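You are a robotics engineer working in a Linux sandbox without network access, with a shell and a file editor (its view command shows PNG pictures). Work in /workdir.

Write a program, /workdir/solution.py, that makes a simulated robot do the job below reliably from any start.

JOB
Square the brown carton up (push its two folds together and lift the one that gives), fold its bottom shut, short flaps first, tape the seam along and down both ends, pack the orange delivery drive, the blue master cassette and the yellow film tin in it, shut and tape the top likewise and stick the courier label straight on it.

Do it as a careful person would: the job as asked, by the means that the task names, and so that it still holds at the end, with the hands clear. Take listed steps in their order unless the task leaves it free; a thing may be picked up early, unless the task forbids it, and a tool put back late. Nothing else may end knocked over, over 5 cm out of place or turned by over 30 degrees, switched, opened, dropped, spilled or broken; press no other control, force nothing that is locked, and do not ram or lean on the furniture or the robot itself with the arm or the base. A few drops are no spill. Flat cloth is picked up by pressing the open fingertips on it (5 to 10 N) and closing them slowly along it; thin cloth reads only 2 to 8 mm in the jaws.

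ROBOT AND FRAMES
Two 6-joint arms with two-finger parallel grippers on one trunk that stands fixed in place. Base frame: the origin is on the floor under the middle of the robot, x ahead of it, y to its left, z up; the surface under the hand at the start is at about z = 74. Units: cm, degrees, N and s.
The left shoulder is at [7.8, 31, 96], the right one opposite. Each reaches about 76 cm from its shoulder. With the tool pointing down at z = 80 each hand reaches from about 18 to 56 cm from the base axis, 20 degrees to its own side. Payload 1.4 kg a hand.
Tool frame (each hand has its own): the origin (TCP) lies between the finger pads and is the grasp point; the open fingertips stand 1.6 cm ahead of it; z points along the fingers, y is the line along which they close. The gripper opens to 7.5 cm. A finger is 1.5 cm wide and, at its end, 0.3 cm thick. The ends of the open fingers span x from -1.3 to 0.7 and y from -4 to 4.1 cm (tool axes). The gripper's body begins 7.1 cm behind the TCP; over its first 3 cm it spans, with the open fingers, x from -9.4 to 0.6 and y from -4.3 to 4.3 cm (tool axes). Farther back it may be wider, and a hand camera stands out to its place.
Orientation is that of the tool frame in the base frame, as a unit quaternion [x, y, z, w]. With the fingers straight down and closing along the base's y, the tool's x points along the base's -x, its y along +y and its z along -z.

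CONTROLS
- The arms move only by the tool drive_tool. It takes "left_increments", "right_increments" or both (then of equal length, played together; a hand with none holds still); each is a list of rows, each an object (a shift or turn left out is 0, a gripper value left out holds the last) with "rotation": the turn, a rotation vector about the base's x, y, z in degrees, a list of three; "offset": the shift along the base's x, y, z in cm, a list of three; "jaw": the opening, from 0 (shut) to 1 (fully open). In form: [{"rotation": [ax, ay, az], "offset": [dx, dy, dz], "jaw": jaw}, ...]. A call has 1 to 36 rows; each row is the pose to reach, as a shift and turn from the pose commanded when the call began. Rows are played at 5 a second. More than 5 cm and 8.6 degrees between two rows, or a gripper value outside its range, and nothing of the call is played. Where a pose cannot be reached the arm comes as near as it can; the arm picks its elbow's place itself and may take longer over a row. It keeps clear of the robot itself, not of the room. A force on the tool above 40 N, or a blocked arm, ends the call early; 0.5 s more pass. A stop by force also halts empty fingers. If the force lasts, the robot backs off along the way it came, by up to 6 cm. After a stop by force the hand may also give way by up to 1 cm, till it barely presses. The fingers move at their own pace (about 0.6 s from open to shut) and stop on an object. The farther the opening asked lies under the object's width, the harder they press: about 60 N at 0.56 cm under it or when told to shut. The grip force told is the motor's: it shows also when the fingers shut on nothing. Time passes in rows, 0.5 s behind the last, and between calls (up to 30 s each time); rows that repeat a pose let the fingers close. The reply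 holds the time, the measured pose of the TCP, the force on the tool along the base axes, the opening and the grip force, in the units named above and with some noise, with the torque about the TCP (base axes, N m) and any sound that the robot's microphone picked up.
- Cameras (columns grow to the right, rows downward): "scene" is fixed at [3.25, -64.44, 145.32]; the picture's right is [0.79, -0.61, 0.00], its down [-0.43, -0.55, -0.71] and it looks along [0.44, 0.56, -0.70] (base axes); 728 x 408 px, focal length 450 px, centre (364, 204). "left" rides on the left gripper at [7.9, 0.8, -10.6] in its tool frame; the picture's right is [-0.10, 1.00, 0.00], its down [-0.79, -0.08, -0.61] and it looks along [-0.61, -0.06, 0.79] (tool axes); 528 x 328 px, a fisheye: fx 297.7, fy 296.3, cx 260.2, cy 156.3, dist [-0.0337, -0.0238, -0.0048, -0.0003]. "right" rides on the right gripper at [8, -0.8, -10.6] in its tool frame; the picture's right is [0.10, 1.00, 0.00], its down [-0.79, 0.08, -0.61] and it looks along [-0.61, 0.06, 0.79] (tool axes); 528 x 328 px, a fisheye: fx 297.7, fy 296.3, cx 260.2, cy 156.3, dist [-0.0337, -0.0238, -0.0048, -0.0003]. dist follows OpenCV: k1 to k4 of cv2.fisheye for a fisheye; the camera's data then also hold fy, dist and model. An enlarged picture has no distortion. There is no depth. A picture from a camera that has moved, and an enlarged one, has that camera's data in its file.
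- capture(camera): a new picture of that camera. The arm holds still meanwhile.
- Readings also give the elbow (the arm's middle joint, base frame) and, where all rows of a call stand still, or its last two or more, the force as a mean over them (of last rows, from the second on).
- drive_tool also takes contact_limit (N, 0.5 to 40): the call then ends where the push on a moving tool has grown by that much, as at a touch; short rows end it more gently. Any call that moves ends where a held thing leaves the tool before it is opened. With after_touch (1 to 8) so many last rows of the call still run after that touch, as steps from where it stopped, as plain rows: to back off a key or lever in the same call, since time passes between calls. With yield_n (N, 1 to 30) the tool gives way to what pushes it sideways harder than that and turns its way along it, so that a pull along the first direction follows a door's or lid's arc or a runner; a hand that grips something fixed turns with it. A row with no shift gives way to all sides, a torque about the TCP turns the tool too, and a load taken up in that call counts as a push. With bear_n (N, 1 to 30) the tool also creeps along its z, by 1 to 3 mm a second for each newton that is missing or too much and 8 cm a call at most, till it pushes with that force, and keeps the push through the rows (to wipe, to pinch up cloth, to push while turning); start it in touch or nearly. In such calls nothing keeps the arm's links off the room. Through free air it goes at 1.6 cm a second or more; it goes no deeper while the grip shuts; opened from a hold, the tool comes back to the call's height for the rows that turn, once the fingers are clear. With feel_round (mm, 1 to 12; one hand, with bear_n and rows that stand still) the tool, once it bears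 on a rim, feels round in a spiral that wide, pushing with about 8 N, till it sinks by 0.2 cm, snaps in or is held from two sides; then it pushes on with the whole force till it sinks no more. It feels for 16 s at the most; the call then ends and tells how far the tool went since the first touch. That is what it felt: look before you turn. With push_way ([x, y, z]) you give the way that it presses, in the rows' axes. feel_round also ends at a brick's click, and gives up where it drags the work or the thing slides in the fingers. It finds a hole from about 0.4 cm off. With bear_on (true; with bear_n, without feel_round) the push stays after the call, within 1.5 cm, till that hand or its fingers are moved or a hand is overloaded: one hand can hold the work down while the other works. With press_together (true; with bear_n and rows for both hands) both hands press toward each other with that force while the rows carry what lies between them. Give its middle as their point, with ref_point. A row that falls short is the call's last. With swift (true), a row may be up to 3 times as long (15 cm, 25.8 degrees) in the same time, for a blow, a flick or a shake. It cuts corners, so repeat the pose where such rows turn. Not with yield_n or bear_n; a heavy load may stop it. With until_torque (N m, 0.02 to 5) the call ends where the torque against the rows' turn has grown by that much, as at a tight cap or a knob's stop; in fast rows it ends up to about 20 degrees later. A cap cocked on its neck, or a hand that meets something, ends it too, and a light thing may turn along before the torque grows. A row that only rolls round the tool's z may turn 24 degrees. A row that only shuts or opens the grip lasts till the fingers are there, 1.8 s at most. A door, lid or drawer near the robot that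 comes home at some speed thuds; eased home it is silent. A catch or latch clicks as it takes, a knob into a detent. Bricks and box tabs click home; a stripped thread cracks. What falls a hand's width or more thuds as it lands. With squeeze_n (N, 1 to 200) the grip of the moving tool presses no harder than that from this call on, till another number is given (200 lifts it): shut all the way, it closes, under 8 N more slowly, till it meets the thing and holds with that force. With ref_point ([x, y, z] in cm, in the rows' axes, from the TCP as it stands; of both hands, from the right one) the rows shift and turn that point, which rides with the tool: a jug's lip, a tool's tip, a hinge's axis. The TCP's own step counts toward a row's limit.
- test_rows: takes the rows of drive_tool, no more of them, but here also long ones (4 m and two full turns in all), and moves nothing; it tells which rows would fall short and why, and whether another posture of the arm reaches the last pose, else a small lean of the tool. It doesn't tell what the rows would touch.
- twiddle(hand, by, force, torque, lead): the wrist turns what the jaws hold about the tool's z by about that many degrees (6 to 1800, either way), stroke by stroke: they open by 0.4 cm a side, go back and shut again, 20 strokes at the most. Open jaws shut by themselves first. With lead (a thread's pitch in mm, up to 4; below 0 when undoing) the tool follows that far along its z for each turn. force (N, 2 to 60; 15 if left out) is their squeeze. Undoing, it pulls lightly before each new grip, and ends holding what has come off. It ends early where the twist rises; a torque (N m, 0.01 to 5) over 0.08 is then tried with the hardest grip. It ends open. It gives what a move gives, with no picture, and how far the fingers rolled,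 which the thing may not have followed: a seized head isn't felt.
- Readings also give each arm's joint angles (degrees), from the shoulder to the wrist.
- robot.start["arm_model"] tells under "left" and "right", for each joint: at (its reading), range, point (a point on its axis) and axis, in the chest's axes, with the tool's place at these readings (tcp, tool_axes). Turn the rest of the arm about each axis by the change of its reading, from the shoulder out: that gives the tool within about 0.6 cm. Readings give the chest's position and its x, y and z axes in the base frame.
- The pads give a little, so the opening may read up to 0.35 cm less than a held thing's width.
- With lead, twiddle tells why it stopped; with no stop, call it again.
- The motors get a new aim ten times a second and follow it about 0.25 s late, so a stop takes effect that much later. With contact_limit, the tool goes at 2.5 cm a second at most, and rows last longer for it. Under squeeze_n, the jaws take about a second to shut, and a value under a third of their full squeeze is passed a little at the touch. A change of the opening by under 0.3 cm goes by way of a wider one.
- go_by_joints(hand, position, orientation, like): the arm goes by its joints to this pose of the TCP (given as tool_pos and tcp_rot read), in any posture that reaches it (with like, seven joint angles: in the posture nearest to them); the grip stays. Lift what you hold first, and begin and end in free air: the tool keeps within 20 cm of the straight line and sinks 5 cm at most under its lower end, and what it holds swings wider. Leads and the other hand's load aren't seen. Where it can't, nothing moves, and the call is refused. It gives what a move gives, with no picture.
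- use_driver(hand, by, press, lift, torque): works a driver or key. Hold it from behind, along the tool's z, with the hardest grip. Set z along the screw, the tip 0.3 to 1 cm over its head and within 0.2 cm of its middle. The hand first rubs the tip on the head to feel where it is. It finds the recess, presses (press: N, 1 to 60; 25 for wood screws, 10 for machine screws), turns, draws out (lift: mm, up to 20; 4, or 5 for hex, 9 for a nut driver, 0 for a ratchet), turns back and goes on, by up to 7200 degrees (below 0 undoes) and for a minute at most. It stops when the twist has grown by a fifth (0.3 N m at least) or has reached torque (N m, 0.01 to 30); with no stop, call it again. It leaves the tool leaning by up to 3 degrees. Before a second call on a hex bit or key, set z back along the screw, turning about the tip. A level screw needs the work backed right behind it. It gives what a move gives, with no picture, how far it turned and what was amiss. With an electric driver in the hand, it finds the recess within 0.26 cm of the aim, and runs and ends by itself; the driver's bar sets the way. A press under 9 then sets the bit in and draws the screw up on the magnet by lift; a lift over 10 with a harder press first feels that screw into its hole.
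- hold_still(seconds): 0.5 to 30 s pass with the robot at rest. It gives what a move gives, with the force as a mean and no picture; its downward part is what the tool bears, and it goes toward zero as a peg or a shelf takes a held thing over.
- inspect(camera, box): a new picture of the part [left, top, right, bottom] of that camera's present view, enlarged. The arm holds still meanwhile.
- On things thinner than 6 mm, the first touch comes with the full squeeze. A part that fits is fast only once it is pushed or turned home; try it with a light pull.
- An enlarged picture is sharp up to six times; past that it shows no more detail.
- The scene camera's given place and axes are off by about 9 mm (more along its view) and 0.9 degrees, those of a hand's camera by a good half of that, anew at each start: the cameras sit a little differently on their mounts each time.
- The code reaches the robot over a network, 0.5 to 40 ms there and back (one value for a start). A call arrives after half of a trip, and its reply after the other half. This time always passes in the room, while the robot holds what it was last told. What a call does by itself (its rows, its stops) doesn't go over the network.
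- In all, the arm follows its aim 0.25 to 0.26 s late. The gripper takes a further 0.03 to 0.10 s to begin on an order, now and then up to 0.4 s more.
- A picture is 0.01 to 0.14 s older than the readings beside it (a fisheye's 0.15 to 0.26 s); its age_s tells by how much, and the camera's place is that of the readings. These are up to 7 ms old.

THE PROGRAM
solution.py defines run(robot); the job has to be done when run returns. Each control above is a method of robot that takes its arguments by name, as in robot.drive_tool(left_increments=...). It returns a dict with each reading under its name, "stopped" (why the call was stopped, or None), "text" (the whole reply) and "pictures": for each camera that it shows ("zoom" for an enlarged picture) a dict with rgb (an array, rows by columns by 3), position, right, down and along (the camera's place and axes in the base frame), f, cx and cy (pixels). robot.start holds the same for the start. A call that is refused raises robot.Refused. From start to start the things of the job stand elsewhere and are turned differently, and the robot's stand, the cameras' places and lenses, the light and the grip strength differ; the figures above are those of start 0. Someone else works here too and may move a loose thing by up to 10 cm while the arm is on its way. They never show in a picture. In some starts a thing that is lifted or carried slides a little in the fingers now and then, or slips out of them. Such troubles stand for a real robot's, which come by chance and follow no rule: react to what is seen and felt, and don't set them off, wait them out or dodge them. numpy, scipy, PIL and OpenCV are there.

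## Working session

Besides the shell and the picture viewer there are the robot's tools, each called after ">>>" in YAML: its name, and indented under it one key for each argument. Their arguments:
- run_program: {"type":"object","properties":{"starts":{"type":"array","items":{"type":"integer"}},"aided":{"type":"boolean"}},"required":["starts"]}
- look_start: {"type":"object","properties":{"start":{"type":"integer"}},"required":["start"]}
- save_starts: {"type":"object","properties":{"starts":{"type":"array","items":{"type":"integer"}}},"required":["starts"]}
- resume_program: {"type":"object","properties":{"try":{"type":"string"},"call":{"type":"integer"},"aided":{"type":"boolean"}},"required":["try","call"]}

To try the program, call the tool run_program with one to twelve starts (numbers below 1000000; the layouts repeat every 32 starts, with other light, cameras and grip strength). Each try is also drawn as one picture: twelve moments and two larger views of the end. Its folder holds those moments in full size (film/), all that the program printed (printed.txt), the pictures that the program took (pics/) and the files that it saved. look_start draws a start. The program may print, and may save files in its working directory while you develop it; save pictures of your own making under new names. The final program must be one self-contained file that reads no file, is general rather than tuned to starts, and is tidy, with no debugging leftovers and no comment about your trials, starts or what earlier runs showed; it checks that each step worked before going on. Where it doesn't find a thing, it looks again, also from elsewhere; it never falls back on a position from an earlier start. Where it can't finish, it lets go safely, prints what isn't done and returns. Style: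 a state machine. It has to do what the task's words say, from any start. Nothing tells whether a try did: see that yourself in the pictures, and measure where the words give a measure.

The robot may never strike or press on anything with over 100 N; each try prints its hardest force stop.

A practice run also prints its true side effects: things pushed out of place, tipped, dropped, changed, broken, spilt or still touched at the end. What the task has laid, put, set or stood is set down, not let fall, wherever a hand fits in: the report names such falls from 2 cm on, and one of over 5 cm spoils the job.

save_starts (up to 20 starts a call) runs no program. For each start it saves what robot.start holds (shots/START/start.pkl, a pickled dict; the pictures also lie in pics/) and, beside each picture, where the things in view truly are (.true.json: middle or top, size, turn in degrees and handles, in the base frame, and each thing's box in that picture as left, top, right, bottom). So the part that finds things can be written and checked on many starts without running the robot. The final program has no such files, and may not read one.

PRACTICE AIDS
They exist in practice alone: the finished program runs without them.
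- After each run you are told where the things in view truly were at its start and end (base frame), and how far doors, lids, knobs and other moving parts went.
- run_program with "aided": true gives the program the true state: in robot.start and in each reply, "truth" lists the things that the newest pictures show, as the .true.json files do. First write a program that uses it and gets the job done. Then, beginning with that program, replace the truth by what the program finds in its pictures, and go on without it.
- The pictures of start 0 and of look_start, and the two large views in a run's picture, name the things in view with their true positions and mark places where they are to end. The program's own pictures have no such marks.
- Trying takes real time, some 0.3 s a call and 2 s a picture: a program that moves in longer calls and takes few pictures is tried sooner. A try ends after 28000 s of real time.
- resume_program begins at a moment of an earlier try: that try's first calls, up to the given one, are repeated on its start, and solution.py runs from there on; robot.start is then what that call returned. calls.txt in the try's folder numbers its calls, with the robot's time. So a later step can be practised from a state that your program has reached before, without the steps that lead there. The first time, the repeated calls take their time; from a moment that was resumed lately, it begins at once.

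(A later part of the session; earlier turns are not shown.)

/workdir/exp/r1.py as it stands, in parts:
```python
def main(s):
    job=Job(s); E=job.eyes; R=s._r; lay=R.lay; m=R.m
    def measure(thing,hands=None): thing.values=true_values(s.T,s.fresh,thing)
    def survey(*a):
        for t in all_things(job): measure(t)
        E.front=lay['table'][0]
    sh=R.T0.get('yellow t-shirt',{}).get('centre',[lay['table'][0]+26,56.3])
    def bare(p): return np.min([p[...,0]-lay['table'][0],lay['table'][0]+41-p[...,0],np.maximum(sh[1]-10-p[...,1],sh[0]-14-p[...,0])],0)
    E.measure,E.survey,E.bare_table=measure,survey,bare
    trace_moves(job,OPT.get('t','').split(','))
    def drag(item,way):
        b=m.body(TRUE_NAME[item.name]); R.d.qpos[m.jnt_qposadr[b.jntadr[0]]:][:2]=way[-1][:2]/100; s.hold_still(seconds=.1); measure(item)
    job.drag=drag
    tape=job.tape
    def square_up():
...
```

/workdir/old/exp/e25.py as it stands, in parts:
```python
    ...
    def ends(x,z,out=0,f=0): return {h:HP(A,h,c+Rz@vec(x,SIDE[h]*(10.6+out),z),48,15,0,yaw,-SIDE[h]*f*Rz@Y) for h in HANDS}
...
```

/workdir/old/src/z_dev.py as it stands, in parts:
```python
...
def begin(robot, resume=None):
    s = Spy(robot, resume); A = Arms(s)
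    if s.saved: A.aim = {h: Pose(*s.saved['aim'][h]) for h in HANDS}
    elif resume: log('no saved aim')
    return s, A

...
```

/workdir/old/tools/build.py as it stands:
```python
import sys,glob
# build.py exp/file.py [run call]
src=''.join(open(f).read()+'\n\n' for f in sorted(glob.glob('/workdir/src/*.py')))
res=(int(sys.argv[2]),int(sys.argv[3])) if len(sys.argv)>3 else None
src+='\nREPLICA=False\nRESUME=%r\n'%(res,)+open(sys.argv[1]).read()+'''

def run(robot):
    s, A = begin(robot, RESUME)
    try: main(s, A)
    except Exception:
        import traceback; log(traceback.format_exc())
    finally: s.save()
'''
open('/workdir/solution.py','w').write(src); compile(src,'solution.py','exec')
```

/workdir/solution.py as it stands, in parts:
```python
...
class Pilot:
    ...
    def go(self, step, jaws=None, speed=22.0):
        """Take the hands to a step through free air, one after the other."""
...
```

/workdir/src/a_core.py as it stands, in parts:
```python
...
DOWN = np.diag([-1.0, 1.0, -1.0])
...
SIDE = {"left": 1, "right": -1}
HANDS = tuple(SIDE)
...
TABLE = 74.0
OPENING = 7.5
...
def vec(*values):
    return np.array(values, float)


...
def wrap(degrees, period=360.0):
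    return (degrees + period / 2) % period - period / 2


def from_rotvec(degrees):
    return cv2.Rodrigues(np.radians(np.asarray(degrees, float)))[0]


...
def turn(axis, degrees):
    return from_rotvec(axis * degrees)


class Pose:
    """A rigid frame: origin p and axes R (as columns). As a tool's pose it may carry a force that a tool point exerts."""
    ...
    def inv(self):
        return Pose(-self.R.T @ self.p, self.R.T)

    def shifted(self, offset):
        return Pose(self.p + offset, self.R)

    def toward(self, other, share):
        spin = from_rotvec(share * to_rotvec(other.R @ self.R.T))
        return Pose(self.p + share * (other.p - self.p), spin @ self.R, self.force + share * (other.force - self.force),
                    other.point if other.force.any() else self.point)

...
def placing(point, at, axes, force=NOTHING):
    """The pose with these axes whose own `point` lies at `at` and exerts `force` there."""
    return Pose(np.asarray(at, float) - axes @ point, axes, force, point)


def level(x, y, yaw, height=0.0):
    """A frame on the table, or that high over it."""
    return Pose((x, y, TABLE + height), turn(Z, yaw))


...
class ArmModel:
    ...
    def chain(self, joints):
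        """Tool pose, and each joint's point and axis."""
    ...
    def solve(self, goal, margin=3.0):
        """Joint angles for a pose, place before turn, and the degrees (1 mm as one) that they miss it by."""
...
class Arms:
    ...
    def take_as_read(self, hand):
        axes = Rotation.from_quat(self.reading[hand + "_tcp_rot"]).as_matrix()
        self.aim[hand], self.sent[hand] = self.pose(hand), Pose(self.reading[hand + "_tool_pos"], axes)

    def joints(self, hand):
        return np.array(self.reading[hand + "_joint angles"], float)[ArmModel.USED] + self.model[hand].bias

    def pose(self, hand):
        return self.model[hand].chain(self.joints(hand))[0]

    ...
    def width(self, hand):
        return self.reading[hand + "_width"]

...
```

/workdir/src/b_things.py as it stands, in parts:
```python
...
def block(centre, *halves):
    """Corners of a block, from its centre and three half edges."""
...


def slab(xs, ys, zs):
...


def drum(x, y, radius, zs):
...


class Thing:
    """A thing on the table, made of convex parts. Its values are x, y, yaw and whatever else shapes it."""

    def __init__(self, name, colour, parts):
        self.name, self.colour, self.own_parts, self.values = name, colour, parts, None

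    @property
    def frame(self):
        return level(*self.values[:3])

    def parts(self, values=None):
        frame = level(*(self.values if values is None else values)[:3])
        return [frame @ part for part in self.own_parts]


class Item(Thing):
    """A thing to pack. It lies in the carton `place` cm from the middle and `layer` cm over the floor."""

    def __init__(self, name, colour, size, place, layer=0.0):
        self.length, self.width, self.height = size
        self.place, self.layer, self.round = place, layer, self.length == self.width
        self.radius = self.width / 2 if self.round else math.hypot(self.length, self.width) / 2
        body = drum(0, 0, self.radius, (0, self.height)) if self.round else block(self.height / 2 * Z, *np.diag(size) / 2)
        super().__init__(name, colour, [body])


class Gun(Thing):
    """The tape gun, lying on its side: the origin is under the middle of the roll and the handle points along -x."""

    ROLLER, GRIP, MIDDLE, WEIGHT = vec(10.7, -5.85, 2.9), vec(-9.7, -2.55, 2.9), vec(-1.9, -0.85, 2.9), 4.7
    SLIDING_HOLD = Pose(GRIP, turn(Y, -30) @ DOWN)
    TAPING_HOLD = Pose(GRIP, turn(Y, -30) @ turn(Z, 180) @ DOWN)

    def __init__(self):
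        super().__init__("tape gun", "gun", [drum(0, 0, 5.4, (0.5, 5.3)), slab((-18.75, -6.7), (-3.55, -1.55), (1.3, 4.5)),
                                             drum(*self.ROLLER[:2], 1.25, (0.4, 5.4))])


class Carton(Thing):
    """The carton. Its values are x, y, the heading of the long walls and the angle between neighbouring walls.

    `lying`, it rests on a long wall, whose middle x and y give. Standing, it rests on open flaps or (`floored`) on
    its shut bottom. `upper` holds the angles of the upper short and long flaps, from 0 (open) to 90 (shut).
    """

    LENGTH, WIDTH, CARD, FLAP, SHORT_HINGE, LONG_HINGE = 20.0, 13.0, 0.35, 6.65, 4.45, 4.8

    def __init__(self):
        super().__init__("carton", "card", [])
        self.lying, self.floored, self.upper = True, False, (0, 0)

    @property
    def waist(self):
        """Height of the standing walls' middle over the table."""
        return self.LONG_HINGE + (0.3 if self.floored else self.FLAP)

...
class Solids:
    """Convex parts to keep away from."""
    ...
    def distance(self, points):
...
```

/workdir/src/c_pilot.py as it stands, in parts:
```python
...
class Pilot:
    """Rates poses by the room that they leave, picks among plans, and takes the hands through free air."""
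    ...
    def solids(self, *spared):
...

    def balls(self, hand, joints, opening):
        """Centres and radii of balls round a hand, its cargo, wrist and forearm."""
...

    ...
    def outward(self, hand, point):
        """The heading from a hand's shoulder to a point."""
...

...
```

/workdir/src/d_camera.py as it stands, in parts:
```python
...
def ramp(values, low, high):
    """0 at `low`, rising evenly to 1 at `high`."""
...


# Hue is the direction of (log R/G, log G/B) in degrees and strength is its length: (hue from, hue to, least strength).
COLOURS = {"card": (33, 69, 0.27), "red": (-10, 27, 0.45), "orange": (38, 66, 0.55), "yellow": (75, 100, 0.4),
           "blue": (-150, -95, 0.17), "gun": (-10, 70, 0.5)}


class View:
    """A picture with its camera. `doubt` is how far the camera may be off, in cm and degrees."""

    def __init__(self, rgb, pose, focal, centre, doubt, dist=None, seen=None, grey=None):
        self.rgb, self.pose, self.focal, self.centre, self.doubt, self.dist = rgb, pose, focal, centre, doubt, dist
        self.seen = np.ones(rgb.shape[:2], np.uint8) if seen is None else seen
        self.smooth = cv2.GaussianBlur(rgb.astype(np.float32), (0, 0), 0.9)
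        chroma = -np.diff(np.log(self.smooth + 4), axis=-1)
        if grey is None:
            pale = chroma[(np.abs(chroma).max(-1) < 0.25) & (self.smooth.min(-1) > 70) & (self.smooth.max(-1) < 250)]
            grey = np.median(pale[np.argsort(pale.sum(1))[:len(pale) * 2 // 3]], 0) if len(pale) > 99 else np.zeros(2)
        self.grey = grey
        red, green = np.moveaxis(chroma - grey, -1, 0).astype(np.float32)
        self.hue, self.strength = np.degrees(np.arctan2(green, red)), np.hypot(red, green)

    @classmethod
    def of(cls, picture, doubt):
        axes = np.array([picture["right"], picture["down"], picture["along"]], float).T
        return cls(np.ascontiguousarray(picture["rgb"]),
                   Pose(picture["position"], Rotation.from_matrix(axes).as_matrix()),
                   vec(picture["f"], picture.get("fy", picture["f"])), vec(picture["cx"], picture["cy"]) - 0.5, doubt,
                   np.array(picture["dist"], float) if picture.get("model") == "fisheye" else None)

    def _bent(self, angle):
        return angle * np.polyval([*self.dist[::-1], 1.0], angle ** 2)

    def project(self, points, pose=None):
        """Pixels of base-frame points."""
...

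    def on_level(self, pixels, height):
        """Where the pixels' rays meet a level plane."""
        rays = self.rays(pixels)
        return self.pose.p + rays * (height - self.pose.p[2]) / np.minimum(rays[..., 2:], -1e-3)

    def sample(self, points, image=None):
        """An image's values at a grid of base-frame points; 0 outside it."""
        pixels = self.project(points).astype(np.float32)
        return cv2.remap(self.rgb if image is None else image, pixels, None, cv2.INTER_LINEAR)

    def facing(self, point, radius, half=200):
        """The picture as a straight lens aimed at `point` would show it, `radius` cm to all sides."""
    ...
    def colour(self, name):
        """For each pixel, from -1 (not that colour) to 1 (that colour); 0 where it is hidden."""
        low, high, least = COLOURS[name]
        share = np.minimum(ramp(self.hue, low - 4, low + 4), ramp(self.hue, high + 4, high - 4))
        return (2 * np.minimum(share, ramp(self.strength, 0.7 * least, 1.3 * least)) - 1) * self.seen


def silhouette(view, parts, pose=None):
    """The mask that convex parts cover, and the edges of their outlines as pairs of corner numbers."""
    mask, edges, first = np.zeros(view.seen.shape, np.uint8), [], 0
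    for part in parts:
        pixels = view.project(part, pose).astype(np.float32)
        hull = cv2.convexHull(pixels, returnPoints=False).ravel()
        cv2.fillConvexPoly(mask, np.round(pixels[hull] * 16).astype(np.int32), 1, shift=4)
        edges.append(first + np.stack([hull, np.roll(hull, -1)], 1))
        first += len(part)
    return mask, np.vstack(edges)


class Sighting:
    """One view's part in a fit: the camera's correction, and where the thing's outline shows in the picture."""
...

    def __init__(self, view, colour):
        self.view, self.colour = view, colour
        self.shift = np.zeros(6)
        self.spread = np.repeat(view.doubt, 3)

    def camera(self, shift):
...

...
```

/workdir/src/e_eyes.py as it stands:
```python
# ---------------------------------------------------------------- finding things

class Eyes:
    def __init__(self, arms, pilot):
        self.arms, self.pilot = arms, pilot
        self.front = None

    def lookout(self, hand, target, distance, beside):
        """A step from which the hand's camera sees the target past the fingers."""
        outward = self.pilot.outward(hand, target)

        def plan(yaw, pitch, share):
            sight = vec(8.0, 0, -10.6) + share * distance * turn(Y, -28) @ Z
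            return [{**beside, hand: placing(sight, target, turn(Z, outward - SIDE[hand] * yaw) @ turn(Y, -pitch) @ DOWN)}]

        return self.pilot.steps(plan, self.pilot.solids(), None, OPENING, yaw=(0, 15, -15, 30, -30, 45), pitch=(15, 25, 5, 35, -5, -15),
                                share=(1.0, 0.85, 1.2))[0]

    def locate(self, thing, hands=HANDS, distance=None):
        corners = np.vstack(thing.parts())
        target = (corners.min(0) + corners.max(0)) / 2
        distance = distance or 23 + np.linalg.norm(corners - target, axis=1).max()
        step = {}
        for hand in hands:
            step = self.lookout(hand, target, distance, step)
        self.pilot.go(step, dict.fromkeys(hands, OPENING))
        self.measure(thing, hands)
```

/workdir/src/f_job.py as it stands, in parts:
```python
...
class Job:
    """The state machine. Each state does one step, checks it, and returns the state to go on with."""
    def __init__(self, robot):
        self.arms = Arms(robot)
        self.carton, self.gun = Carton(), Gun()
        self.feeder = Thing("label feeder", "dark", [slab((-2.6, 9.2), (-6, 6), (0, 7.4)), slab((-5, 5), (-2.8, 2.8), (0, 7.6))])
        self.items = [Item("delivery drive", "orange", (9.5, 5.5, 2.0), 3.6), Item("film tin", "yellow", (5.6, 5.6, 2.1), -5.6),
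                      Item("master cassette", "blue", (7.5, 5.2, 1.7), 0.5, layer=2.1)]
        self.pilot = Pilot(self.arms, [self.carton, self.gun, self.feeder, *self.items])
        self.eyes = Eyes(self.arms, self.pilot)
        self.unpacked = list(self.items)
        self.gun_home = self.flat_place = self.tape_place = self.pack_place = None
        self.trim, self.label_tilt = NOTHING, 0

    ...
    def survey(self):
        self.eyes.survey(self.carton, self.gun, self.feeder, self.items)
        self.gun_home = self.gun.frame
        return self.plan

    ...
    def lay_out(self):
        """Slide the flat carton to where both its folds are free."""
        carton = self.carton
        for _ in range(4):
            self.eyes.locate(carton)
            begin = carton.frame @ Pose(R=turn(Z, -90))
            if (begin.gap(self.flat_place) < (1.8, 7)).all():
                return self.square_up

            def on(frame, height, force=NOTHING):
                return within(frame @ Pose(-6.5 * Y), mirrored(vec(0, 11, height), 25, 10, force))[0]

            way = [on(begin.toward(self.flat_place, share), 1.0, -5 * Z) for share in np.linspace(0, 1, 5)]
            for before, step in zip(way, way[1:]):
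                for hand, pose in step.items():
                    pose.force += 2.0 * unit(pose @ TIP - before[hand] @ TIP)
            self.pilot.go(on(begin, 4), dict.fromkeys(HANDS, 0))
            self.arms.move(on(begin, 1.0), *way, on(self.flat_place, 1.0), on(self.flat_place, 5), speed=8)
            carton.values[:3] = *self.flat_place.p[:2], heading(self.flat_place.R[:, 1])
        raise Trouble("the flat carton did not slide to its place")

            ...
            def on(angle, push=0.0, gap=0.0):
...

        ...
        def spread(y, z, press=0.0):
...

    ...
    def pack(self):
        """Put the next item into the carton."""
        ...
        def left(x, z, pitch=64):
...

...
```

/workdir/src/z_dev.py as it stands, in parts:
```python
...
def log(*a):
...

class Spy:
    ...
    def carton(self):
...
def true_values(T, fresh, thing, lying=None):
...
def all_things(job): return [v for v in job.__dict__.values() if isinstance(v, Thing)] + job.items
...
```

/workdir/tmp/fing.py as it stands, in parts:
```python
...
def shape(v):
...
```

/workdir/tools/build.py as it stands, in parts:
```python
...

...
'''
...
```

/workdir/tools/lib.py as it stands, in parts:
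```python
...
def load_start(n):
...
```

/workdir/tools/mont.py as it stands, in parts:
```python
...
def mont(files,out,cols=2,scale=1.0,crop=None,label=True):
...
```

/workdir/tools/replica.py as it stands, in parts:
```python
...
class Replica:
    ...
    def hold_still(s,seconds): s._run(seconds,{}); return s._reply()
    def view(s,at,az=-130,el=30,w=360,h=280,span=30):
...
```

View /workdir/tmp/a.png

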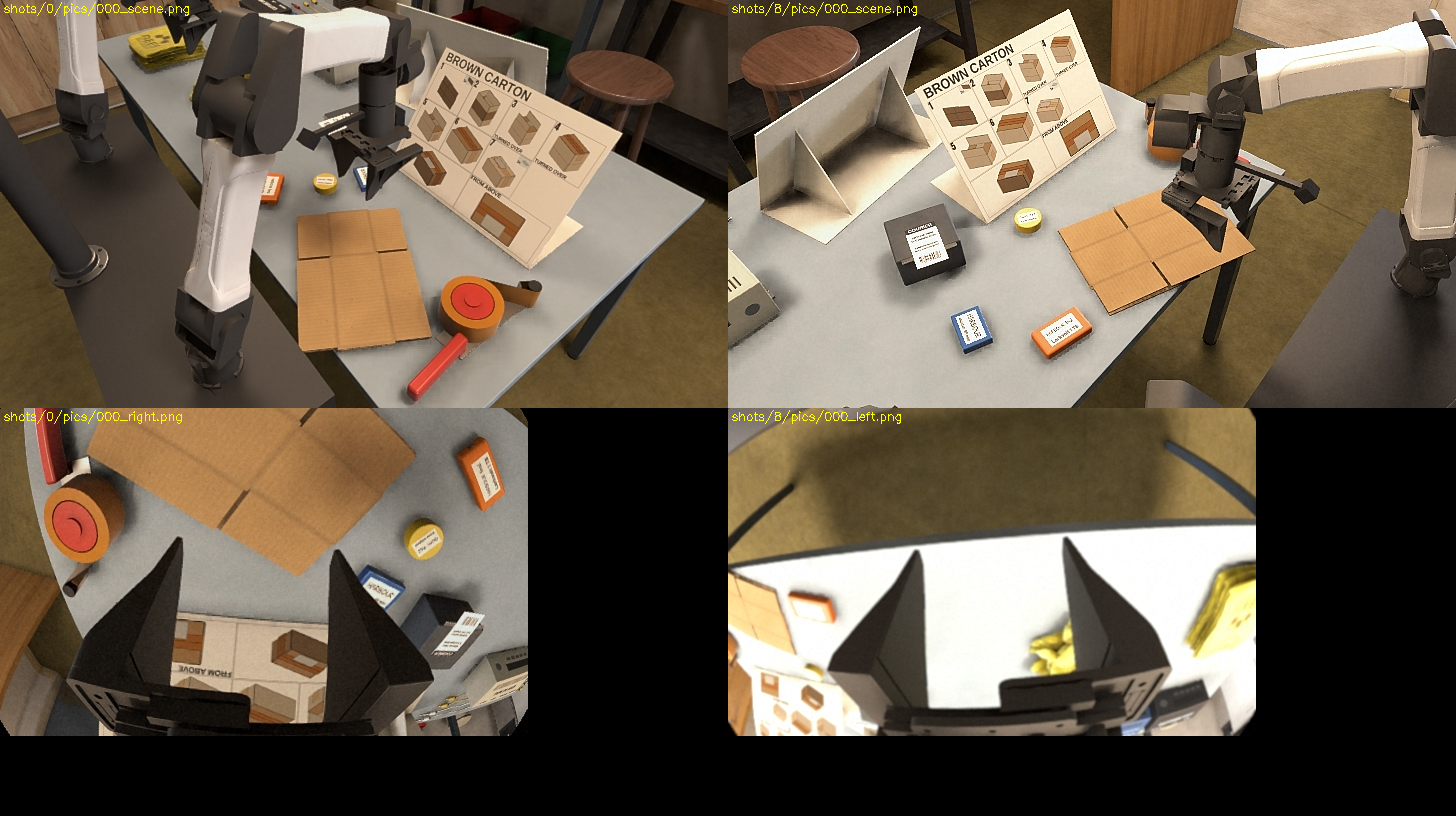

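```bash
cd /workdir && python3 - <<'E'
p='src/b_things.py'; s=open(p).read()
a=s.index("class Thing:"); b=s.index("class Carton(Thing):")
s=s[:a]+'''class Thing:
    """A thing on the table, made of convex parts. Its values are x, y, yaw and whatever else shapes it.

    `patches` tells which parts show which colour; a later patch covers an earlier one.
    """

    def __init__(self, name, parts, patches):
        self.name, self.own_parts, self.patches, self.values = name, parts, patches, None

    @property
    def frame(self):
        return level(*self.values[:3])

    def parts(self, values=None):
        frame = level(*(self.values if values is None else values)[:3])
        return [frame @ part for part in self.own_parts]

    def bounds(self, values=None):
        """The middle and the radius of a ball round the thing."""
        corners = np.vstack(self.parts(values))
        middle = (corners.min(0) + corners.max(0)) / 2
        return middle, np.linalg.norm(corners - middle, axis=1).max()


class Item(Thing):
    """A thing to pack. It lies in the carton `place` cm from the middle and `layer` cm over the floor."""

    def __init__(self, name, colour, size, sticker, place, layer=0.0):
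        self.length, self.width, self.height = size
        self.colour, self.place, self.layer, self.round = colour, place, layer, self.length == self.width
        self.radius = self.width / 2 if self.round else math.hypot(self.length, self.width) / 2
        body = drum(0, 0, self.radius, (0, self.height)) if self.round else block(self.height / 2 * Z, *np.diag(size) / 2)
        super().__init__(name, [body, block(self.height * Z, *np.diag([*sticker, 0.05]) / 2)], {colour: [0], "pale": [1]})


class Gun(Thing):
    """The tape gun, lying on its side: the origin is under the middle of the roll and the handle points along -x."""

    ROLLER, GRIP, MIDDLE, WEIGHT = vec(10.7, -5.85, 2.9), vec(-9.7, -2.55, 2.9), vec(-1.9, -0.85, 2.9), 4.7
    SLIDING_HOLD = Pose(GRIP, turn(Y, -30) @ DOWN)
    TAPING_HOLD = Pose(GRIP, turn(Y, -30) @ turn(Z, 180) @ DOWN)

    def __init__(self):
        roll, hub, roller = drum(0, 0, 5.4, (0.5, 5.3)), drum(0, 0, 3.7, (5.3, 5.5)), drum(*self.ROLLER[:2], 1.25, (0.4, 5.4))
        handle = slab((-18.75, -6.7), (-3.55, -1.55), (1.3, 4.5))
        super().__init__("tape gun", [roll, hub, handle, roller], {"orange": [0], "red": [1, 2]})


class Feeder(Thing):
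    """The label feeder: the origin is under the middle of the label, which juts out along -x."""

    def __init__(self):
        body, label = slab((-2.6, 9.2), (-6, 6), (0, 7.4)), slab((-5, 3.4), (-2.8, 2.8), (7.4, 7.5))
        super().__init__("label feeder", [body, label, slab((-5, 0), (-2.8, 2.8), (0, 7.4))], {"dark": [0], "pale": [1]})


'''+s[b:]
s=s.replace('super().__init__("carton", "card", [])','super().__init__("carton", [], {"card": range(12)})')
open(p,'w').write(s)

p='src/f_job.py'; s=open(p).read()
a=s.index("        self.carton, self.gun = Carton(), Gun()"); b=s.index("        self.pilot = Pilot(")
s=s[:a]+'''        self.carton, self.gun, self.feeder = Carton(), Gun(), Feeder()
        self.items = [Item("delivery drive", "orange", (9.5, 5.5, 2.0), (7.4, 3.6), 3.6),
                      Item("film tin", "yellow", (5.6, 5.6, 2.1), (3.2, 3.2), -5.6),
                      Item("master cassette", "blue", (7.5, 5.2, 1.7), (6.0, 3.6), 0.5, layer=2.1)]
'''+s[b:]
s=s.replace("self.eyes.survey(self.carton, self.gun, self.feeder, self.items)","self.eyes.survey(self.carton, [self.gun, self.feeder], self.items)")
s=s.replace('''            way = [on(begin.toward(self.flat_place, share), 1.0, -5 * Z) for share in np.linspace(0, 1, 5)]
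''','''            def frames(aside):
                return [begin.shifted(aside).toward(self.flat_place, share) for share in np.linspace(0, 1, 6)]

            def room(aside):
                return min(2.0, *(others.distance(frame @ outline).min() for frame in frames(aside))) - 0.05 * np.abs(aside).sum()

            way = [on(frame, 1.0, -5 * Z) for frame in [begin] + frames(max(slab((0, -3), (1, 4, 7), [0]), key=room))]
''').replace('''        carton = self.carton
        for _ in range(4):
            self.eyes.locate(carton)
''','''        carton = self.carton
        others, outline = self.pilot.solids(carton), slab(np.linspace(-11.5, 11.5, 9), np.linspace(-23, 10, 12), [1])
        for _ in range(4):
            self.eyes.locate(carton)
''')
open(p,'w').write(s)

p='src/d_camera.py'; s=open(p).read()
a=s.index("# Hue is the direction"); b=s.index("    def _bent")
s=s[:a]+'''# Hue is the direction of (log R/G, log G/B) in degrees and strength is its length: (hue from, hue to, least strength).
COLOURS = {"card": (33, 69, 0.27), "red": (-10, 27, 0.45), "orange": (30, 66, 0.55), "yellow": (73, 100, 0.4),
           "blue": (-160, -95, 0.17)}


class View:
    """A picture with its camera. `doubt` is how far the camera may be off, in cm and degrees."""

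    def __init__(self, rgb, pose, focal, centre, doubt, dist=None, seen=None, grey=None):
        self.rgb, self.pose, self.focal, self.centre, self.doubt, self.dist = rgb, pose, focal, centre, doubt, dist
        self.seen = np.ones(rgb.shape[:2], np.uint8) if seen is None else seen
        self.smooth = cv2.GaussianBlur(rgb.astype(np.float32), (0, 0), 0.9)
        self.hand = self.angles = None  # of a hand's camera: which hand, and its joints as read
        logs = np.log(self.smooth + 4)
        if grey is None:
            pale = logs[(np.abs(np.diff(logs)).max(-1) < 0.25) & (self.smooth.min(-1) > 70)]
            grey = np.median(pale[np.argsort(pale[:, 0] - pale[:, 2])[:len(pale) * 2 // 3]], 0) if len(pale) > 99 else np.full(3, 5.0)
        self.grey = grey  # the table's colour
        red, green = np.moveaxis(-np.diff(logs - grey), -1, 0).astype(np.float32)
        self.hue, self.strength = np.degrees(np.arctan2(green, red)), np.hypot(red, green)
        self.light = np.exp((logs - grey).max(-1)).astype(np.float32)

    @classmethod
    def of(cls, picture, doubt):
        axes = np.array([picture["right"], picture["down"], picture["along"]], float).T
        return cls(np.ascontiguousarray(picture["rgb"]),
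                   Pose(picture["position"], Rotation.from_matrix(axes).as_matrix()),
                   vec(picture["f"], picture.get("fy", picture["f"])), vec(picture["cx"], picture["cy"]) - 0.5, doubt,
                   np.array(picture["dist"], float) if picture.get("model") == "fisheye" else None)

'''+s[b:]
a=s.index("    def on_level"); b=s.index("    def sample")
s=s[:a]+'''    def hide(self, centres, radii):
        """Mark what lies behind these balls as not seen."""
        rows, columns = self.seen.shape
        rays = self.rays(np.stack(np.meshgrid(np.arange(1.5, columns, 4), np.arange(1.5, rows, 4)), -1))
        centres = centres - self.pose.p
        along = rays @ centres.T / np.linalg.norm(rays, axis=-1, keepdims=True)
        free = (along < np.sqrt(np.maximum((centres ** 2).sum(1) - radii ** 2, 0))).all(-1)
        self.seen &= cv2.resize(free.astype(np.uint8), (columns, rows), interpolation=cv2.INTER_NEAREST)

'''+s[b:]
a=s.index("        low, high, least = COLOURS[name]"); b=s.index("def silhouette")
s=s[:a]+'''        if name == "dark":
            share = np.minimum(ramp(self.light, 0.62, 0.42), ramp(self.strength, 0.6, 0.4))
        elif name == "pale":
            share = np.minimum(ramp(self.light, 0.45, 0.65), ramp(self.strength, 0.45, 0.3))
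        else:
            low, high, least = COLOURS[name]
            high = high + 20 * ramp(self.smooth[..., 0], 230, 252)  # where red is clipped, the hue reads too high
            share = np.min([ramp(self.hue, low - 4, low + 4), ramp(self.hue, high + 4, high - 4),
                            ramp(self.strength, 0.7 * least, 1.3 * least)], 0)
        return (2 * share - 1) * self.seen


'''+s[b:]
s=s.replace('''    def __init__(self, view, colour):
        self.view, self.colour = view, colour
        self.shift = np.zeros(6)
''','''    def __init__(self, view, colour, chosen):
        self.view, self.colour, self.chosen = view, view.colour(colour), chosen
        self.shift = np.zeros(6)
''')
open(p,'w').write(s)
E
sed -n '/^class Sighting/,$p' src/d_camera.py | head -12; sed -n '60,78p' tools/lib.py | cut -c1-250
```

```text
class Sighting:
    """One view's part in a fit: the camera's correction, and where the thing's outline shows in the picture."""

    SPACING, WINDOW = 5.0, 4

    def __init__(self, view, colour, chosen):
        self.view, self.colour, self.chosen = view, view.colour(colour), chosen
        self.shift = np.zeros(6)
        self.spread = np.repeat(view.doubt, 3)

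    def camera(self, shift):
        return Pose(self.view.pose.p + shift[:3], from_rotvec(shift[3:]) @ self.view.pose.R)
    q,rooms,W,J4=ik(h,P.p,P.R); b=MODEL[h].points[0]; g=[]
    for p,r in ((P@vec(8.7,0,-11.6),4.1),(J4,7.3),(W,7.3),(P@vec(-4.4,0,-8),6.7)):
        g.append(np.hypot(max(p[0]-14.2,0),max(p[2]-84.5,0))-r); g.append(np.linalg.norm(np.r_[(p-b)[:2],max(0,p[2]-96)])-5-r)
    v=list(rooms)+[5*min(g)]; k=int(np.argmin(v)); return v[k],'123456B'[k]
def ikf(h,p,R,loads):
    """closed-form joints plus commanded joints under loads [(force,point offset from p)]; rooms of both"""
    M=MODEL[h]; q,rooms,W,J4=ik(h,p,R); a=np.radians(q); f=np.stack([np.cos(a[...,0]),np.sin(a[...,0]),0*a[...,0]],-1); l=np.cross(Z,f)
    S=M.points[0]*vec(1,1,0)+96*Z+2*f; E=S+26.4*(f*np.sin(a[...,1:2])+Z*np.cos(a[...,1:2])); e=(W-J4)/7.4
    ax=[Z+0*f,l,l,l,np.cross(l,e),R[...,2]+0*f]; pt=[S-2*f,S,E,J4,W,W]
    dq=np.stack([sum((np.cross(ax[k],p+o-pt[k])*F).sum(-1) for F,o in loads) for k in range(6)],-1)/M.STIFFNESS
    return q,np.minimum(rooms,np.minimum(q+dq-M.low,M.high-q-dq)),W,dq
def truth_upto(rec,k):
    T={}
    for n in sorted(rec):
        if n<=k: T.update(truth_of(rec[n]))
    return T
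def draw(s,parts,txt=''):
    V=s.view; im=V.rgb[:,:,::-1].copy(); m,_=silhouette(V,parts,s.camera(s.shift)); im[V.seen==0]//=2
    cv2.drawContours(im,cv2.findContours(m,cv2.RETR_LIST,cv2.CHAIN_APPROX_NONE)[0],-1,(0,255,0),1); cv2.putText(im,txt,(2,12),0,.45,(0,255,255)); return im
```

```bash
cd /workdir && python3 - <<'E'
p='src/d_camera.py'; s=open(p).read()
s=s[:s.index("def silhouette")]+'''class Sighting:
    """One view's part in a fit: the camera's correction, and where the thing's outlines show in the picture."""

    SPACING, WINDOW = 5.0, 4

    def __init__(self, view, patches):
        self.view, self.patches = view, [(view.colour(name), chosen) for name, chosen in patches.items()]
        self.shift, self.spread = np.zeros(6), np.repeat(view.doubt, 3)
        self.ends = self.shares = self.normals = self.targets = self.weights = None

    def camera(self, shift):
        return Pose(self.view.pose.p + shift[:3], from_rotvec(shift[3:]) @ self.view.pose.R)

    def silhouette(self, parts, chosen, shift):
        """The mask that the chosen parts cover, all corners' pixels, and the outlines as pairs of corner numbers."""
        mask, edges = np.zeros(self.view.seen.shape, np.uint8), []
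        corners = self.view.project(np.vstack(parts), self.camera(shift)).astype(np.float32)
        firsts = np.cumsum([0] + [len(part) for part in parts])
        for k in chosen:
            hull = firsts[k] + cv2.convexHull(corners[firsts[k]:firsts[k + 1]], returnPoints=False).ravel()
            cv2.fillConvexPoly(mask, np.round(corners[hull] * 16).astype(np.int32), 1, shift=4)
            edges += zip(hull, [*hull[1:], hull[0]])
        return mask, corners, np.array(edges)

    def cover(self, parts, shift):
        """How much of the first patch's colour the parts cover, less what they cover of other colours."""
        colour, chosen = self.patches[0]
        return colour[self.silhouette(parts, chosen, shift)[0] > 0].sum()

    def trace(self, parts, reach):
        found = [self.trace_patch(parts, reach, *patch) for patch in self.patches]
        self.ends, self.shares, self.normals, self.targets, self.weights = map(np.concatenate, zip(*found))

    def trace_patch(self, parts, reach, colour, chosen):
        """Look across the expected outline, `reach` pixels each way, for where the colour ends."""
        mask, corners, edges = self.silhouette(parts, chosen, self.shift)
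        along = corners[edges[:, 1]] - corners[edges[:, 0]]
        lengths = np.linalg.norm(along, axis=1) + 1e-6
        places = np.interp(np.arange(0, lengths.sum() * 0.999, self.SPACING), np.r_[0, lengths.cumsum()], np.arange(len(edges) + 1))
        edge, share = places.astype(int), places[:, None] % 1
        pixels = corners[edges[edge, 0]] + share * along[edge]
        normals = along[edge, ::-1] * (1, -1) / lengths[edge, None]
        steps = np.arange(-reach - self.WINDOW - 1, reach + self.WINDOW + 2)
        grid = (pixels[:, None] + steps[:, None] * normals[:, None]).astype(np.float32)
        covered, seen, colour, rgb = (cv2.remap(image, grid, None, cv2.INTER_LINEAR)
                                      for image in (mask, self.view.seen, colour, self.view.smooth))
        kernel = -np.sign(np.arange(-self.WINDOW, self.WINDOW + 1.0))[None] / (2 * self.WINDOW)
        seen = cv2.erode(seen, np.ones(kernel.shape, np.uint8))
        fall = np.maximum(cv2.filter2D(colour, -1, kernel), 0) * seen * (np.abs(steps) <= reach)
        slope = np.linalg.norm(np.gradient(rgb, axis=1), axis=-1)
        score = fall * slope * np.exp(-0.5 * (steps / reach) ** 2)
        peak = slope ** 3 * (np.abs(steps - steps[score.argmax(1), None]) <= 2) + 1e-9
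        targets = (pixels * normals).sum(1) + peak @ steps / peak.sum(1)
        weights = ramp(fall[np.arange(len(fall)), score.argmax(1)], 0.15, 0.5)
        outer = (covered[:, (steps >= 2) & (steps <= 5)].max(1) == 0) & (seen[:, len(steps) // 2] > 0)
        return [found[outer] for found in (edges[edge], share, normals, targets, weights)]

    def misses(self, corners, shift):
        points = corners[self.ends[:, 0]] * (1 - self.shares) + corners[self.ends[:, 1]] * self.shares
        return (self.view.project(points, self.camera(shift)) * self.normals).sum(1) - self.targets


def climb(score, values, steps, scales=(4, 2, 1)):
    """Values near the given ones with the highest score, found by ever smaller steps."""
    best = score(values)
    for scale in scales:
        for _ in range(6):
            before = best
            for step in np.vstack([steps, -steps]) * scale:
                if (tried := score(values + step)) > best:
                    values, best = values + step, tried
            if best == before:
                break
    return values


def refine(sightings, shape, guess, spread, reaches=(14, 10, 7, 5, 4, 3), levers=None):
    """Fit a shape's values and the cameras' corrections to the outlines; returns them with the share that agrees.

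    `levers` tell, for each camera, what correction the values themselves call for.
    """
    values, size = np.array(guess, float), len(guess)
    for reach in reaches:
        for sighting in sightings:
            sighting.trace(shape(values), reach)
        for _ in range(2):
            corners = [np.vstack(shape(values + step)) for step in 0.01 * np.eye(size + 1, size)]
            rows, rests = [np.eye(size, size + 6 * len(sightings)) / spread[:, None]], [(values - guess) / spread]
            for k, sighting in enumerate(sightings):
                misses = sighting.misses(corners[-1], sighting.shift)
                lever = levers[k] if levers else np.zeros((6, size))
                J = np.zeros((rows[0].shape[1], len(misses) + 6))
                J[:size] = np.hstack([[(sighting.misses(moved, sighting.shift) - misses) / 0.01 for moved in corners[:-1]], -lever.T])
                J[size + 6 * k:][:6] = np.hstack([[(sighting.misses(corners[-1], sighting.shift + step) - misses) / 0.01
                                                   for step in 0.01 * np.eye(6)], np.eye(6)])
                trust = np.r_[np.sqrt(sighting.weights) / (1 + (3 * misses / reach) ** 2) / (1.5 + 0.3 * reach), 1 / sighting.spread]
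                rows.append((J * trust).T)
                rests.append(np.r_[misses, sighting.shift - lever @ values] * trust)
            J = np.vstack(rows)
            step = np.linalg.solve(J.T @ J, -J.T @ np.concatenate(rests))
            values += step[:size]
            for sighting, change in zip(sightings, step[size:].reshape(-1, 6)):
                sighting.shift = sighting.shift + change
    corners = np.vstack(shape(values))
    agrees = np.concatenate([(np.abs(s.misses(corners, s.shift)) < 2.0) * s.weights for s in sightings])
    return values, agrees.sum() / max(len(agrees), 30)
'''
open(p,'w').write(s)
open('src/e_eyes.py','w').write('''# ---------------------------------------------------------------- finding things

def finger_parts(opening):
    """The fingers as the hand's camera sees them, in the tool frame."""
    sections = ((1.6, 0.3, 0.17, -0.7), (0.9, 0.5, 0.28, -1.4), (-2, 0.6, 0.8, -3.2), (-5, 0.65, 2.05, -5.1), (-6.3, 0.65, 2.25, -6.1))
    rings = np.array([[(front, thick, z), (back, 0, z), (front, 0.4 * thick, z)] for z, front, thick, back in sections]) + opening / 2 * Y
    return [np.vstack(some) * (1, side, 1) for side in (1, -1) for some in (rings[:3], rings[2:])]


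class Eyes:
    """Takes pictures and finds the things in them."""

    CELL = 0.5
    MAP = np.stack(np.meshgrid(np.arange(16, 100, CELL), np.arange(-80, 65, CELL), TABLE, indexing="ij"), -1)[:, :, 0]

    def __init__(self, arms, pilot):
        self.arms, self.pilot = arms, pilot
        self.mount = {}  # each hand camera's pose in the tool frame
        self.front = self.bare = None  # the table's front edge, and on the map how far each cell is from clutter

    # ---- pictures

    def view(self, camera, picture):
        """A picture just taken, with the camera where the calibration puts it and the robot's own parts marked."""
        arms, view = self.arms, View.of(picture, (0.8, 0.7) if camera == "scene" else (0.25, 0.6))
        if camera in HANDS:
            fingers = finger_parts(max(arms.width(camera), 0))
            view.pose = self.mount.get(camera) or arms.read_pose(camera).inv() @ view.pose
            view.seen[int(view.project(vec(0.6, 0, -5.8))[1]):] = 0
            sighting = Sighting(view, {"dark": range(4)})
            if camera not in self.mount:
                sighting.spread = np.repeat((0.35, 0.2), 3)
                refine([sighting], lambda _: fingers, vec(0), vec(1), (25, 18, 14, 10, 7, 5, 4, 3))
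                self.mount[camera] = sighting.camera(sighting.shift)
            view.seen &= 1 - cv2.dilate(sighting.silhouette(fingers, range(4), sighting.shift)[0], np.ones((11, 11), np.uint8))
            view.hand, view.angles = camera, arms.joints(camera) - arms.model[camera].bias
            self.place(view)
        for hand in set(HANDS) - {camera}:
            centres, radii = self.pilot.balls(hand, arms.joints(hand), arms.width(hand))
            links = np.vstack([np.linspace(end, centres[-1], 9) for end in (arms.model[hand].points[0], centres[-4])])
            view.hide(np.vstack([centres, links]), np.r_[radii + 1.8, [5.0] * len(links)])
        return view

    def place(self, view):
        """Set a hand camera's pose by the joints; returns how it shifts and turns for each degree of each joint."""
        model = self.arms.model[view.hand]
        tool, points, axes = model.chain(view.angles + model.bias)
        view.pose = tool @ self.mount[view.hand]
        return np.hstack([np.radians(np.cross(axes, view.pose.p - points)), axes]).T

    def look(self, cameras):
        self.arms.rest()
        return [self.view(camera, self.arms.robot.capture(camera=camera)["pictures"][camera]) for camera in cameras]

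    def lookout(self, targets, distance, aside=0, lean=15):
        """Take the hands to where their cameras see the targets past the open fingers, and take their pictures."""
        pilot, step = self.pilot, {}

        def plan(hand, yaw, pitch, share):
            sight = vec(8.0, 0, -10.6) + share * distance * turn(Y, -26) @ Z
            axes = turn(Z, pilot.outward(hand, targets[hand]) - SIDE[hand] * yaw) @ turn(Y, -pitch) @ DOWN
            return [{**step, hand: placing(sight, targets[hand], axes)}]

        for hand in targets:
            (step,) = pilot.steps(plan, pilot.solids(), None, OPENING, hand=[hand], yaw=aside + vec(0, 15, -15, 30, -30, 45),
                                  pitch=lean + vec(0, 10, -10, 20, -20, -30), share=(1.0, 0.85, 1.2))
        pilot.go(step, dict.fromkeys(targets, OPENING))
        return self.look(targets)

    def mosaic(self, views, colour, height):
        """On the map, from -1 to 1, how well the views agree on a colour at a height over the table."""
        grid, votes, weights = self.MAP + height * Z, 0.0, 0.0
        for view in views:
            sharpness = (view.focal[0] / np.linalg.norm(grid - view.pose.p, axis=-1) / view.doubt[0]) ** 2
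            votes = votes + sharpness * view.sample(grid, view.colour(colour))
            weights = weights + sharpness * view.sample(grid, view.seen)
        return votes / (weights + 3.0)

    # ---- finding one thing

    def search(self, thing, views, near=None):
        """The values with which a thing's patches, seen from above, match the views best; within 14 cm of `near`."""
        rest = [] if thing.values is None else thing.values[3:]
        parts = thing.parts([0, 0, 0, *rest])
        count = int((np.linalg.norm(np.vstack(parts)[:, :2], axis=1).max() + 3) / self.CELL)
        steps = np.arange(-count, count + 1) * self.CELL
        grid = slab(steps, steps, [0]).reshape(len(steps), len(steps), 3)
        layers, taken = [], False
        for colour, chosen in reversed(thing.patches.items()):
            columns = Solids([np.vstack([parts[k] * (1, 1, 0) + z * Z for z in (-99, 99)]) for k in chosen])
            distance = columns.distance(grid)
            inside, ring = distance < 0, (distance > 1) & (distance < 3) & (colour != "pale")
            template = (inside & ~taken) / (inside & ~taken).sum() - 0.5 * ring / max(ring.sum(), 1)
            layers.append((self.mosaic(views, colour, parts[chosen[-1]][:, 2].max() - TABLE), template))
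            taken = inside | taken
        middle = vec(50, 0, TABLE) if near is None else near
        barred = np.linalg.norm(self.MAP - middle, axis=-1) > (14 if near is not None else 75)
        best = (-math.inf, None)
        for yaw in range(-180, 180, 6):
            spin = cv2.getRotationMatrix2D((count, count), yaw, 1)
            scores = sum(cv2.filter2D(votes, -1, cv2.warpAffine(template, spin, template.shape), borderType=cv2.BORDER_CONSTANT)
                         for votes, template in layers) - 9 * barred
            if scores.max() > best[0]:
                best = (scores.max(), vec(*self.MAP.reshape(-1, 3)[scores.argmax(), :2], yaw, *rest))
        return best[1]

    @staticmethod
    def sightings(thing, views, values, spare=3.0):
        middle, radius = thing.bounds(values)
        cuts = [view.facing(middle, radius + spare, int(np.clip(12 * (radius + spare), 100, 220))) for view in views]
        return [Sighting(cut, thing.patches) for cut in cuts if cut.seen.mean() > 0.25]

    def fit(self, thing, views, guess):
        """A thing's values near a guess, and the share of its outline that agrees."""
        sightings = self.sightings(thing, views, guess)
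        return refine(sightings, thing.parts, guess, vec(3, 3, 15, 10)[:len(guess)]) if sightings else (guess, 0.0)

    def measure(self, thing, views):
        """Bring a thing's values up to date from the views; tells whether they show it."""
        guess = self.search(thing, views, thing.frame.p)
        values, share = self.fit(thing, views, guess)
        if share > 0.5:
            thing.values = values
        return share > 0.5

    def locate(self, thing, hands=HANDS):
        middle, radius = thing.bounds()
        self.measure(thing, self.lookout(dict.fromkeys(hands, middle), 23 + radius))

    # ---- the first look round

    def calibrate(self, carton, views):
        """Find the flat carton and the offsets of the joints' readings together."""
        models = [self.arms.model[hand] for hand in HANDS]
        for reaches in ((25, 18, 14, 10, 7, 5), (10, 7, 5, 4, 3)):
            parts, (middle, _) = carton.parts(), carton.bounds()
            sightings, levers = [], []
            for view in views:
                lever = self.place(view)
                whole = Sighting(view, carton.patches)
                shift = climb(lambda tried: whole.cover(parts, tried), np.zeros(6), np.eye(6)[3:]) * (reaches[0] > 10)
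                sightings.append(Sighting(view.facing(view.pose @ (whole.camera(shift).inv() @ middle), 24, 220), carton.patches))
                sightings[-1].shift = shift
                levers.append(np.hstack([np.zeros((6, 3))] + [lever * (hand == view.hand) for hand in HANDS]))
            values, share = refine(sightings, lambda tried: carton.parts([*tried[:3], carton.FLAT]), np.r_[carton.values[:3], np.zeros(12)],
                                   vec(9, 9, 30, *(1, 1, 1, 3, 3, 3) * 2) * reaches[0] / 25, reaches, levers)
            carton.values[:3] = values[:3]
            for model, change in zip(models, values[3:].reshape(2, 6)):
                model.bias = model.bias + change
        for hand in HANDS:
            self.arms.aim[hand] = self.arms.pose(hand)
        return share

    def survey(self, carton, fixtures, items):
        views = [self.view(camera, picture) for camera, picture in self.arms.robot.start["pictures"].items()]
        views += self.lookout({"left": vec(50, 34, TABLE), "right": vec(48, -42, TABLE)}, 42, lean=5) + self.look(["scene"])
        views += self.lookout({"left": vec(58, 14, TABLE), "right": vec(54, -8, TABLE)}, 45)
        carton.values = vec(0, 0, 0, carton.FLAT)
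        carton.values = carton.toward_robot(self.search(carton, views))
        close = []
        for distance, aside, lean in ((42, 0, 10), (32, 30, 0), (32, -25, 25), (27, 10, 15)):
            close += self.lookout(dict.fromkeys(HANDS, carton.bounds()[0]), distance, aside, lean)
        self.share = self.calibrate(carton, close)
        views += close
        for view in views:
            if view.hand:
                self.place(view)
        return views
''')
p='src/a_core.py'; s=open(p).read()
s=s.replace('''        axes = Rotation.from_quat(self.reading[hand + "_tcp_rot"]).as_matrix()
        self.aim[hand], self.sent[hand] = self.pose(hand), Pose(self.reading[hand + "_tool_pos"], axes)
''','''        self.aim[hand], self.sent[hand] = self.pose(hand), self.read_pose(hand)

    def read_pose(self, hand):
        return Pose(self.reading[hand + "_tool_pos"], Rotation.from_quat(self.reading[hand + "_tcp_rot"]).as_matrix())

    def rest(self):
        self.reading = self.robot.hold_still(seconds=0.5)
''')
open(p,'w').write(s)
p='src/b_things.py'; s=open(p).read()
s=s.replace("4.45, 4.8\n","4.45, 4.8\n    FLAT, SLANTED = 2.0, 48.0  # the angle between the walls as it comes, and as it springs back to once opened\n")
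s=s.replace('''    def parts(self, values=None):
        x, y, yaw, corner''','''    def toward_robot(self, values):
        """Of the two values that give a flat carton the same outline, those with its lower long wall on the left."""
        if wrap(values[2]) < 0:
            return values
        return vec(*(level(*values[:3]) @ (-self.WIDTH * X))[:2], wrap(values[2]) - 180, values[3])

    def parts(self, values=None):
        x, y, yaw, corner''')
open(p,'w').write(s)
open('exp/v1.py','w').write('''def main(s):
    job=Job(s); E=job.eyes; t=time.process_time()
    V=E.survey(job.carton,[],[]); log('cpu%.0f share %.2f'%(time.process_time()-t,E.share),job.carton.values-true_values(s.T,s.fresh,job.carton),*[job.arms.model[h].bias for h in HANDS])
    for t in all_things(job)[1:]: t.values=true_values(s.T,s.fresh,t)
    for t in all_things(job)[1:]:
        m,r=t.bounds(); E.lookout({'right' if t is job.gun else 'left':m},23+r)
''')
E
cat > tmp/t.py <<'E'
exec(open('/workdir/tools/lib.py').read())
for n in (0,8):
    d,T=load_start(n)
    class R: start=d
    job=Job(R); E=job.eyes; t=time.time()
    V=[E.view(c,p) for c,p in d['pictures'].items()]; c=job.carton; c.values=vec(0,0,0,2)
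    print(c.toward_robot(E.search(c,V)),true_values(T,T,c),time.time()-t)
mont([v.rgb[:,:,::-1]//(2-v.seen[...,None]) for v in V],'tmp/a.png',cols=3,scale=.6)
E
python3 tmp/t.py
```

```text
[  33.  -26. -120.    2.] [ 39.51 -16.2   59.05   2.  ] 0.4451005458831787
[  45.71  -23.88 -114.      2.  ] [ 50.77 -12.13  67.19   2.  ] 0.40952229499816895/workdir/src/e_eyes.py:93: DeprecationWarning: Bitwise inversion '~' on bool is deprecated and will be removed in Python 3.16. This returns the bitwise inversion of the underlying int object and is usually not what you expect from negating a bool. Use the 'not' operator for boolean negation or ~int(x) if you really want the bitwise inversion of the underlying int.
  template = (inside & ~taken) / (inside & ~taken).sum() - 0.5 * ring / max(ring.sum(), 1)
```

View /workdir/tmp/a.png

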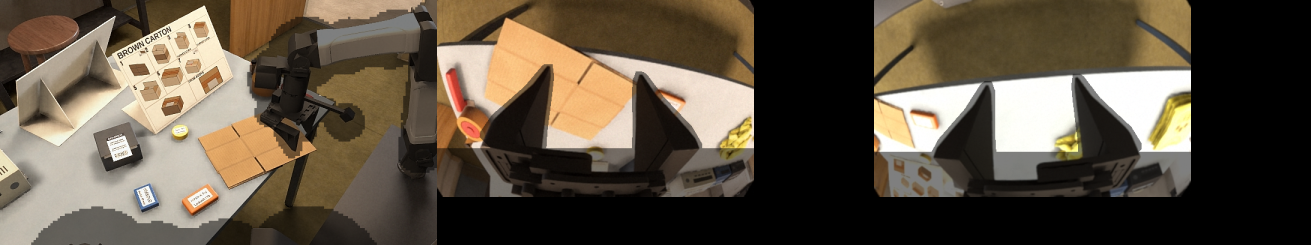

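```bash
cd /workdir && sed -i 's/if wrap(values\[2\]) < 0:/if wrap(values[2]) > 0:/; s/wrap(values\[2\]) - 180, values\[3\]/wrap(values[2]) + 180, values[3]/' src/b_things.py && sed -i 's/layers, taken = \[\], False/layers, taken = [], np.False_/' src/e_eyes.py && python3 tmp/t.py && python3 tools/build.py exp/v1.py
```

```text
[ 39.5  -14.74  60.     2.  ] [ 39.51 -16.2   59.05   2.  ] 0.47770071029663086
[ 51. -12.  66.   2.] [ 50.77 -12.13  67.19   2.  ] 0.43233537673950195
```

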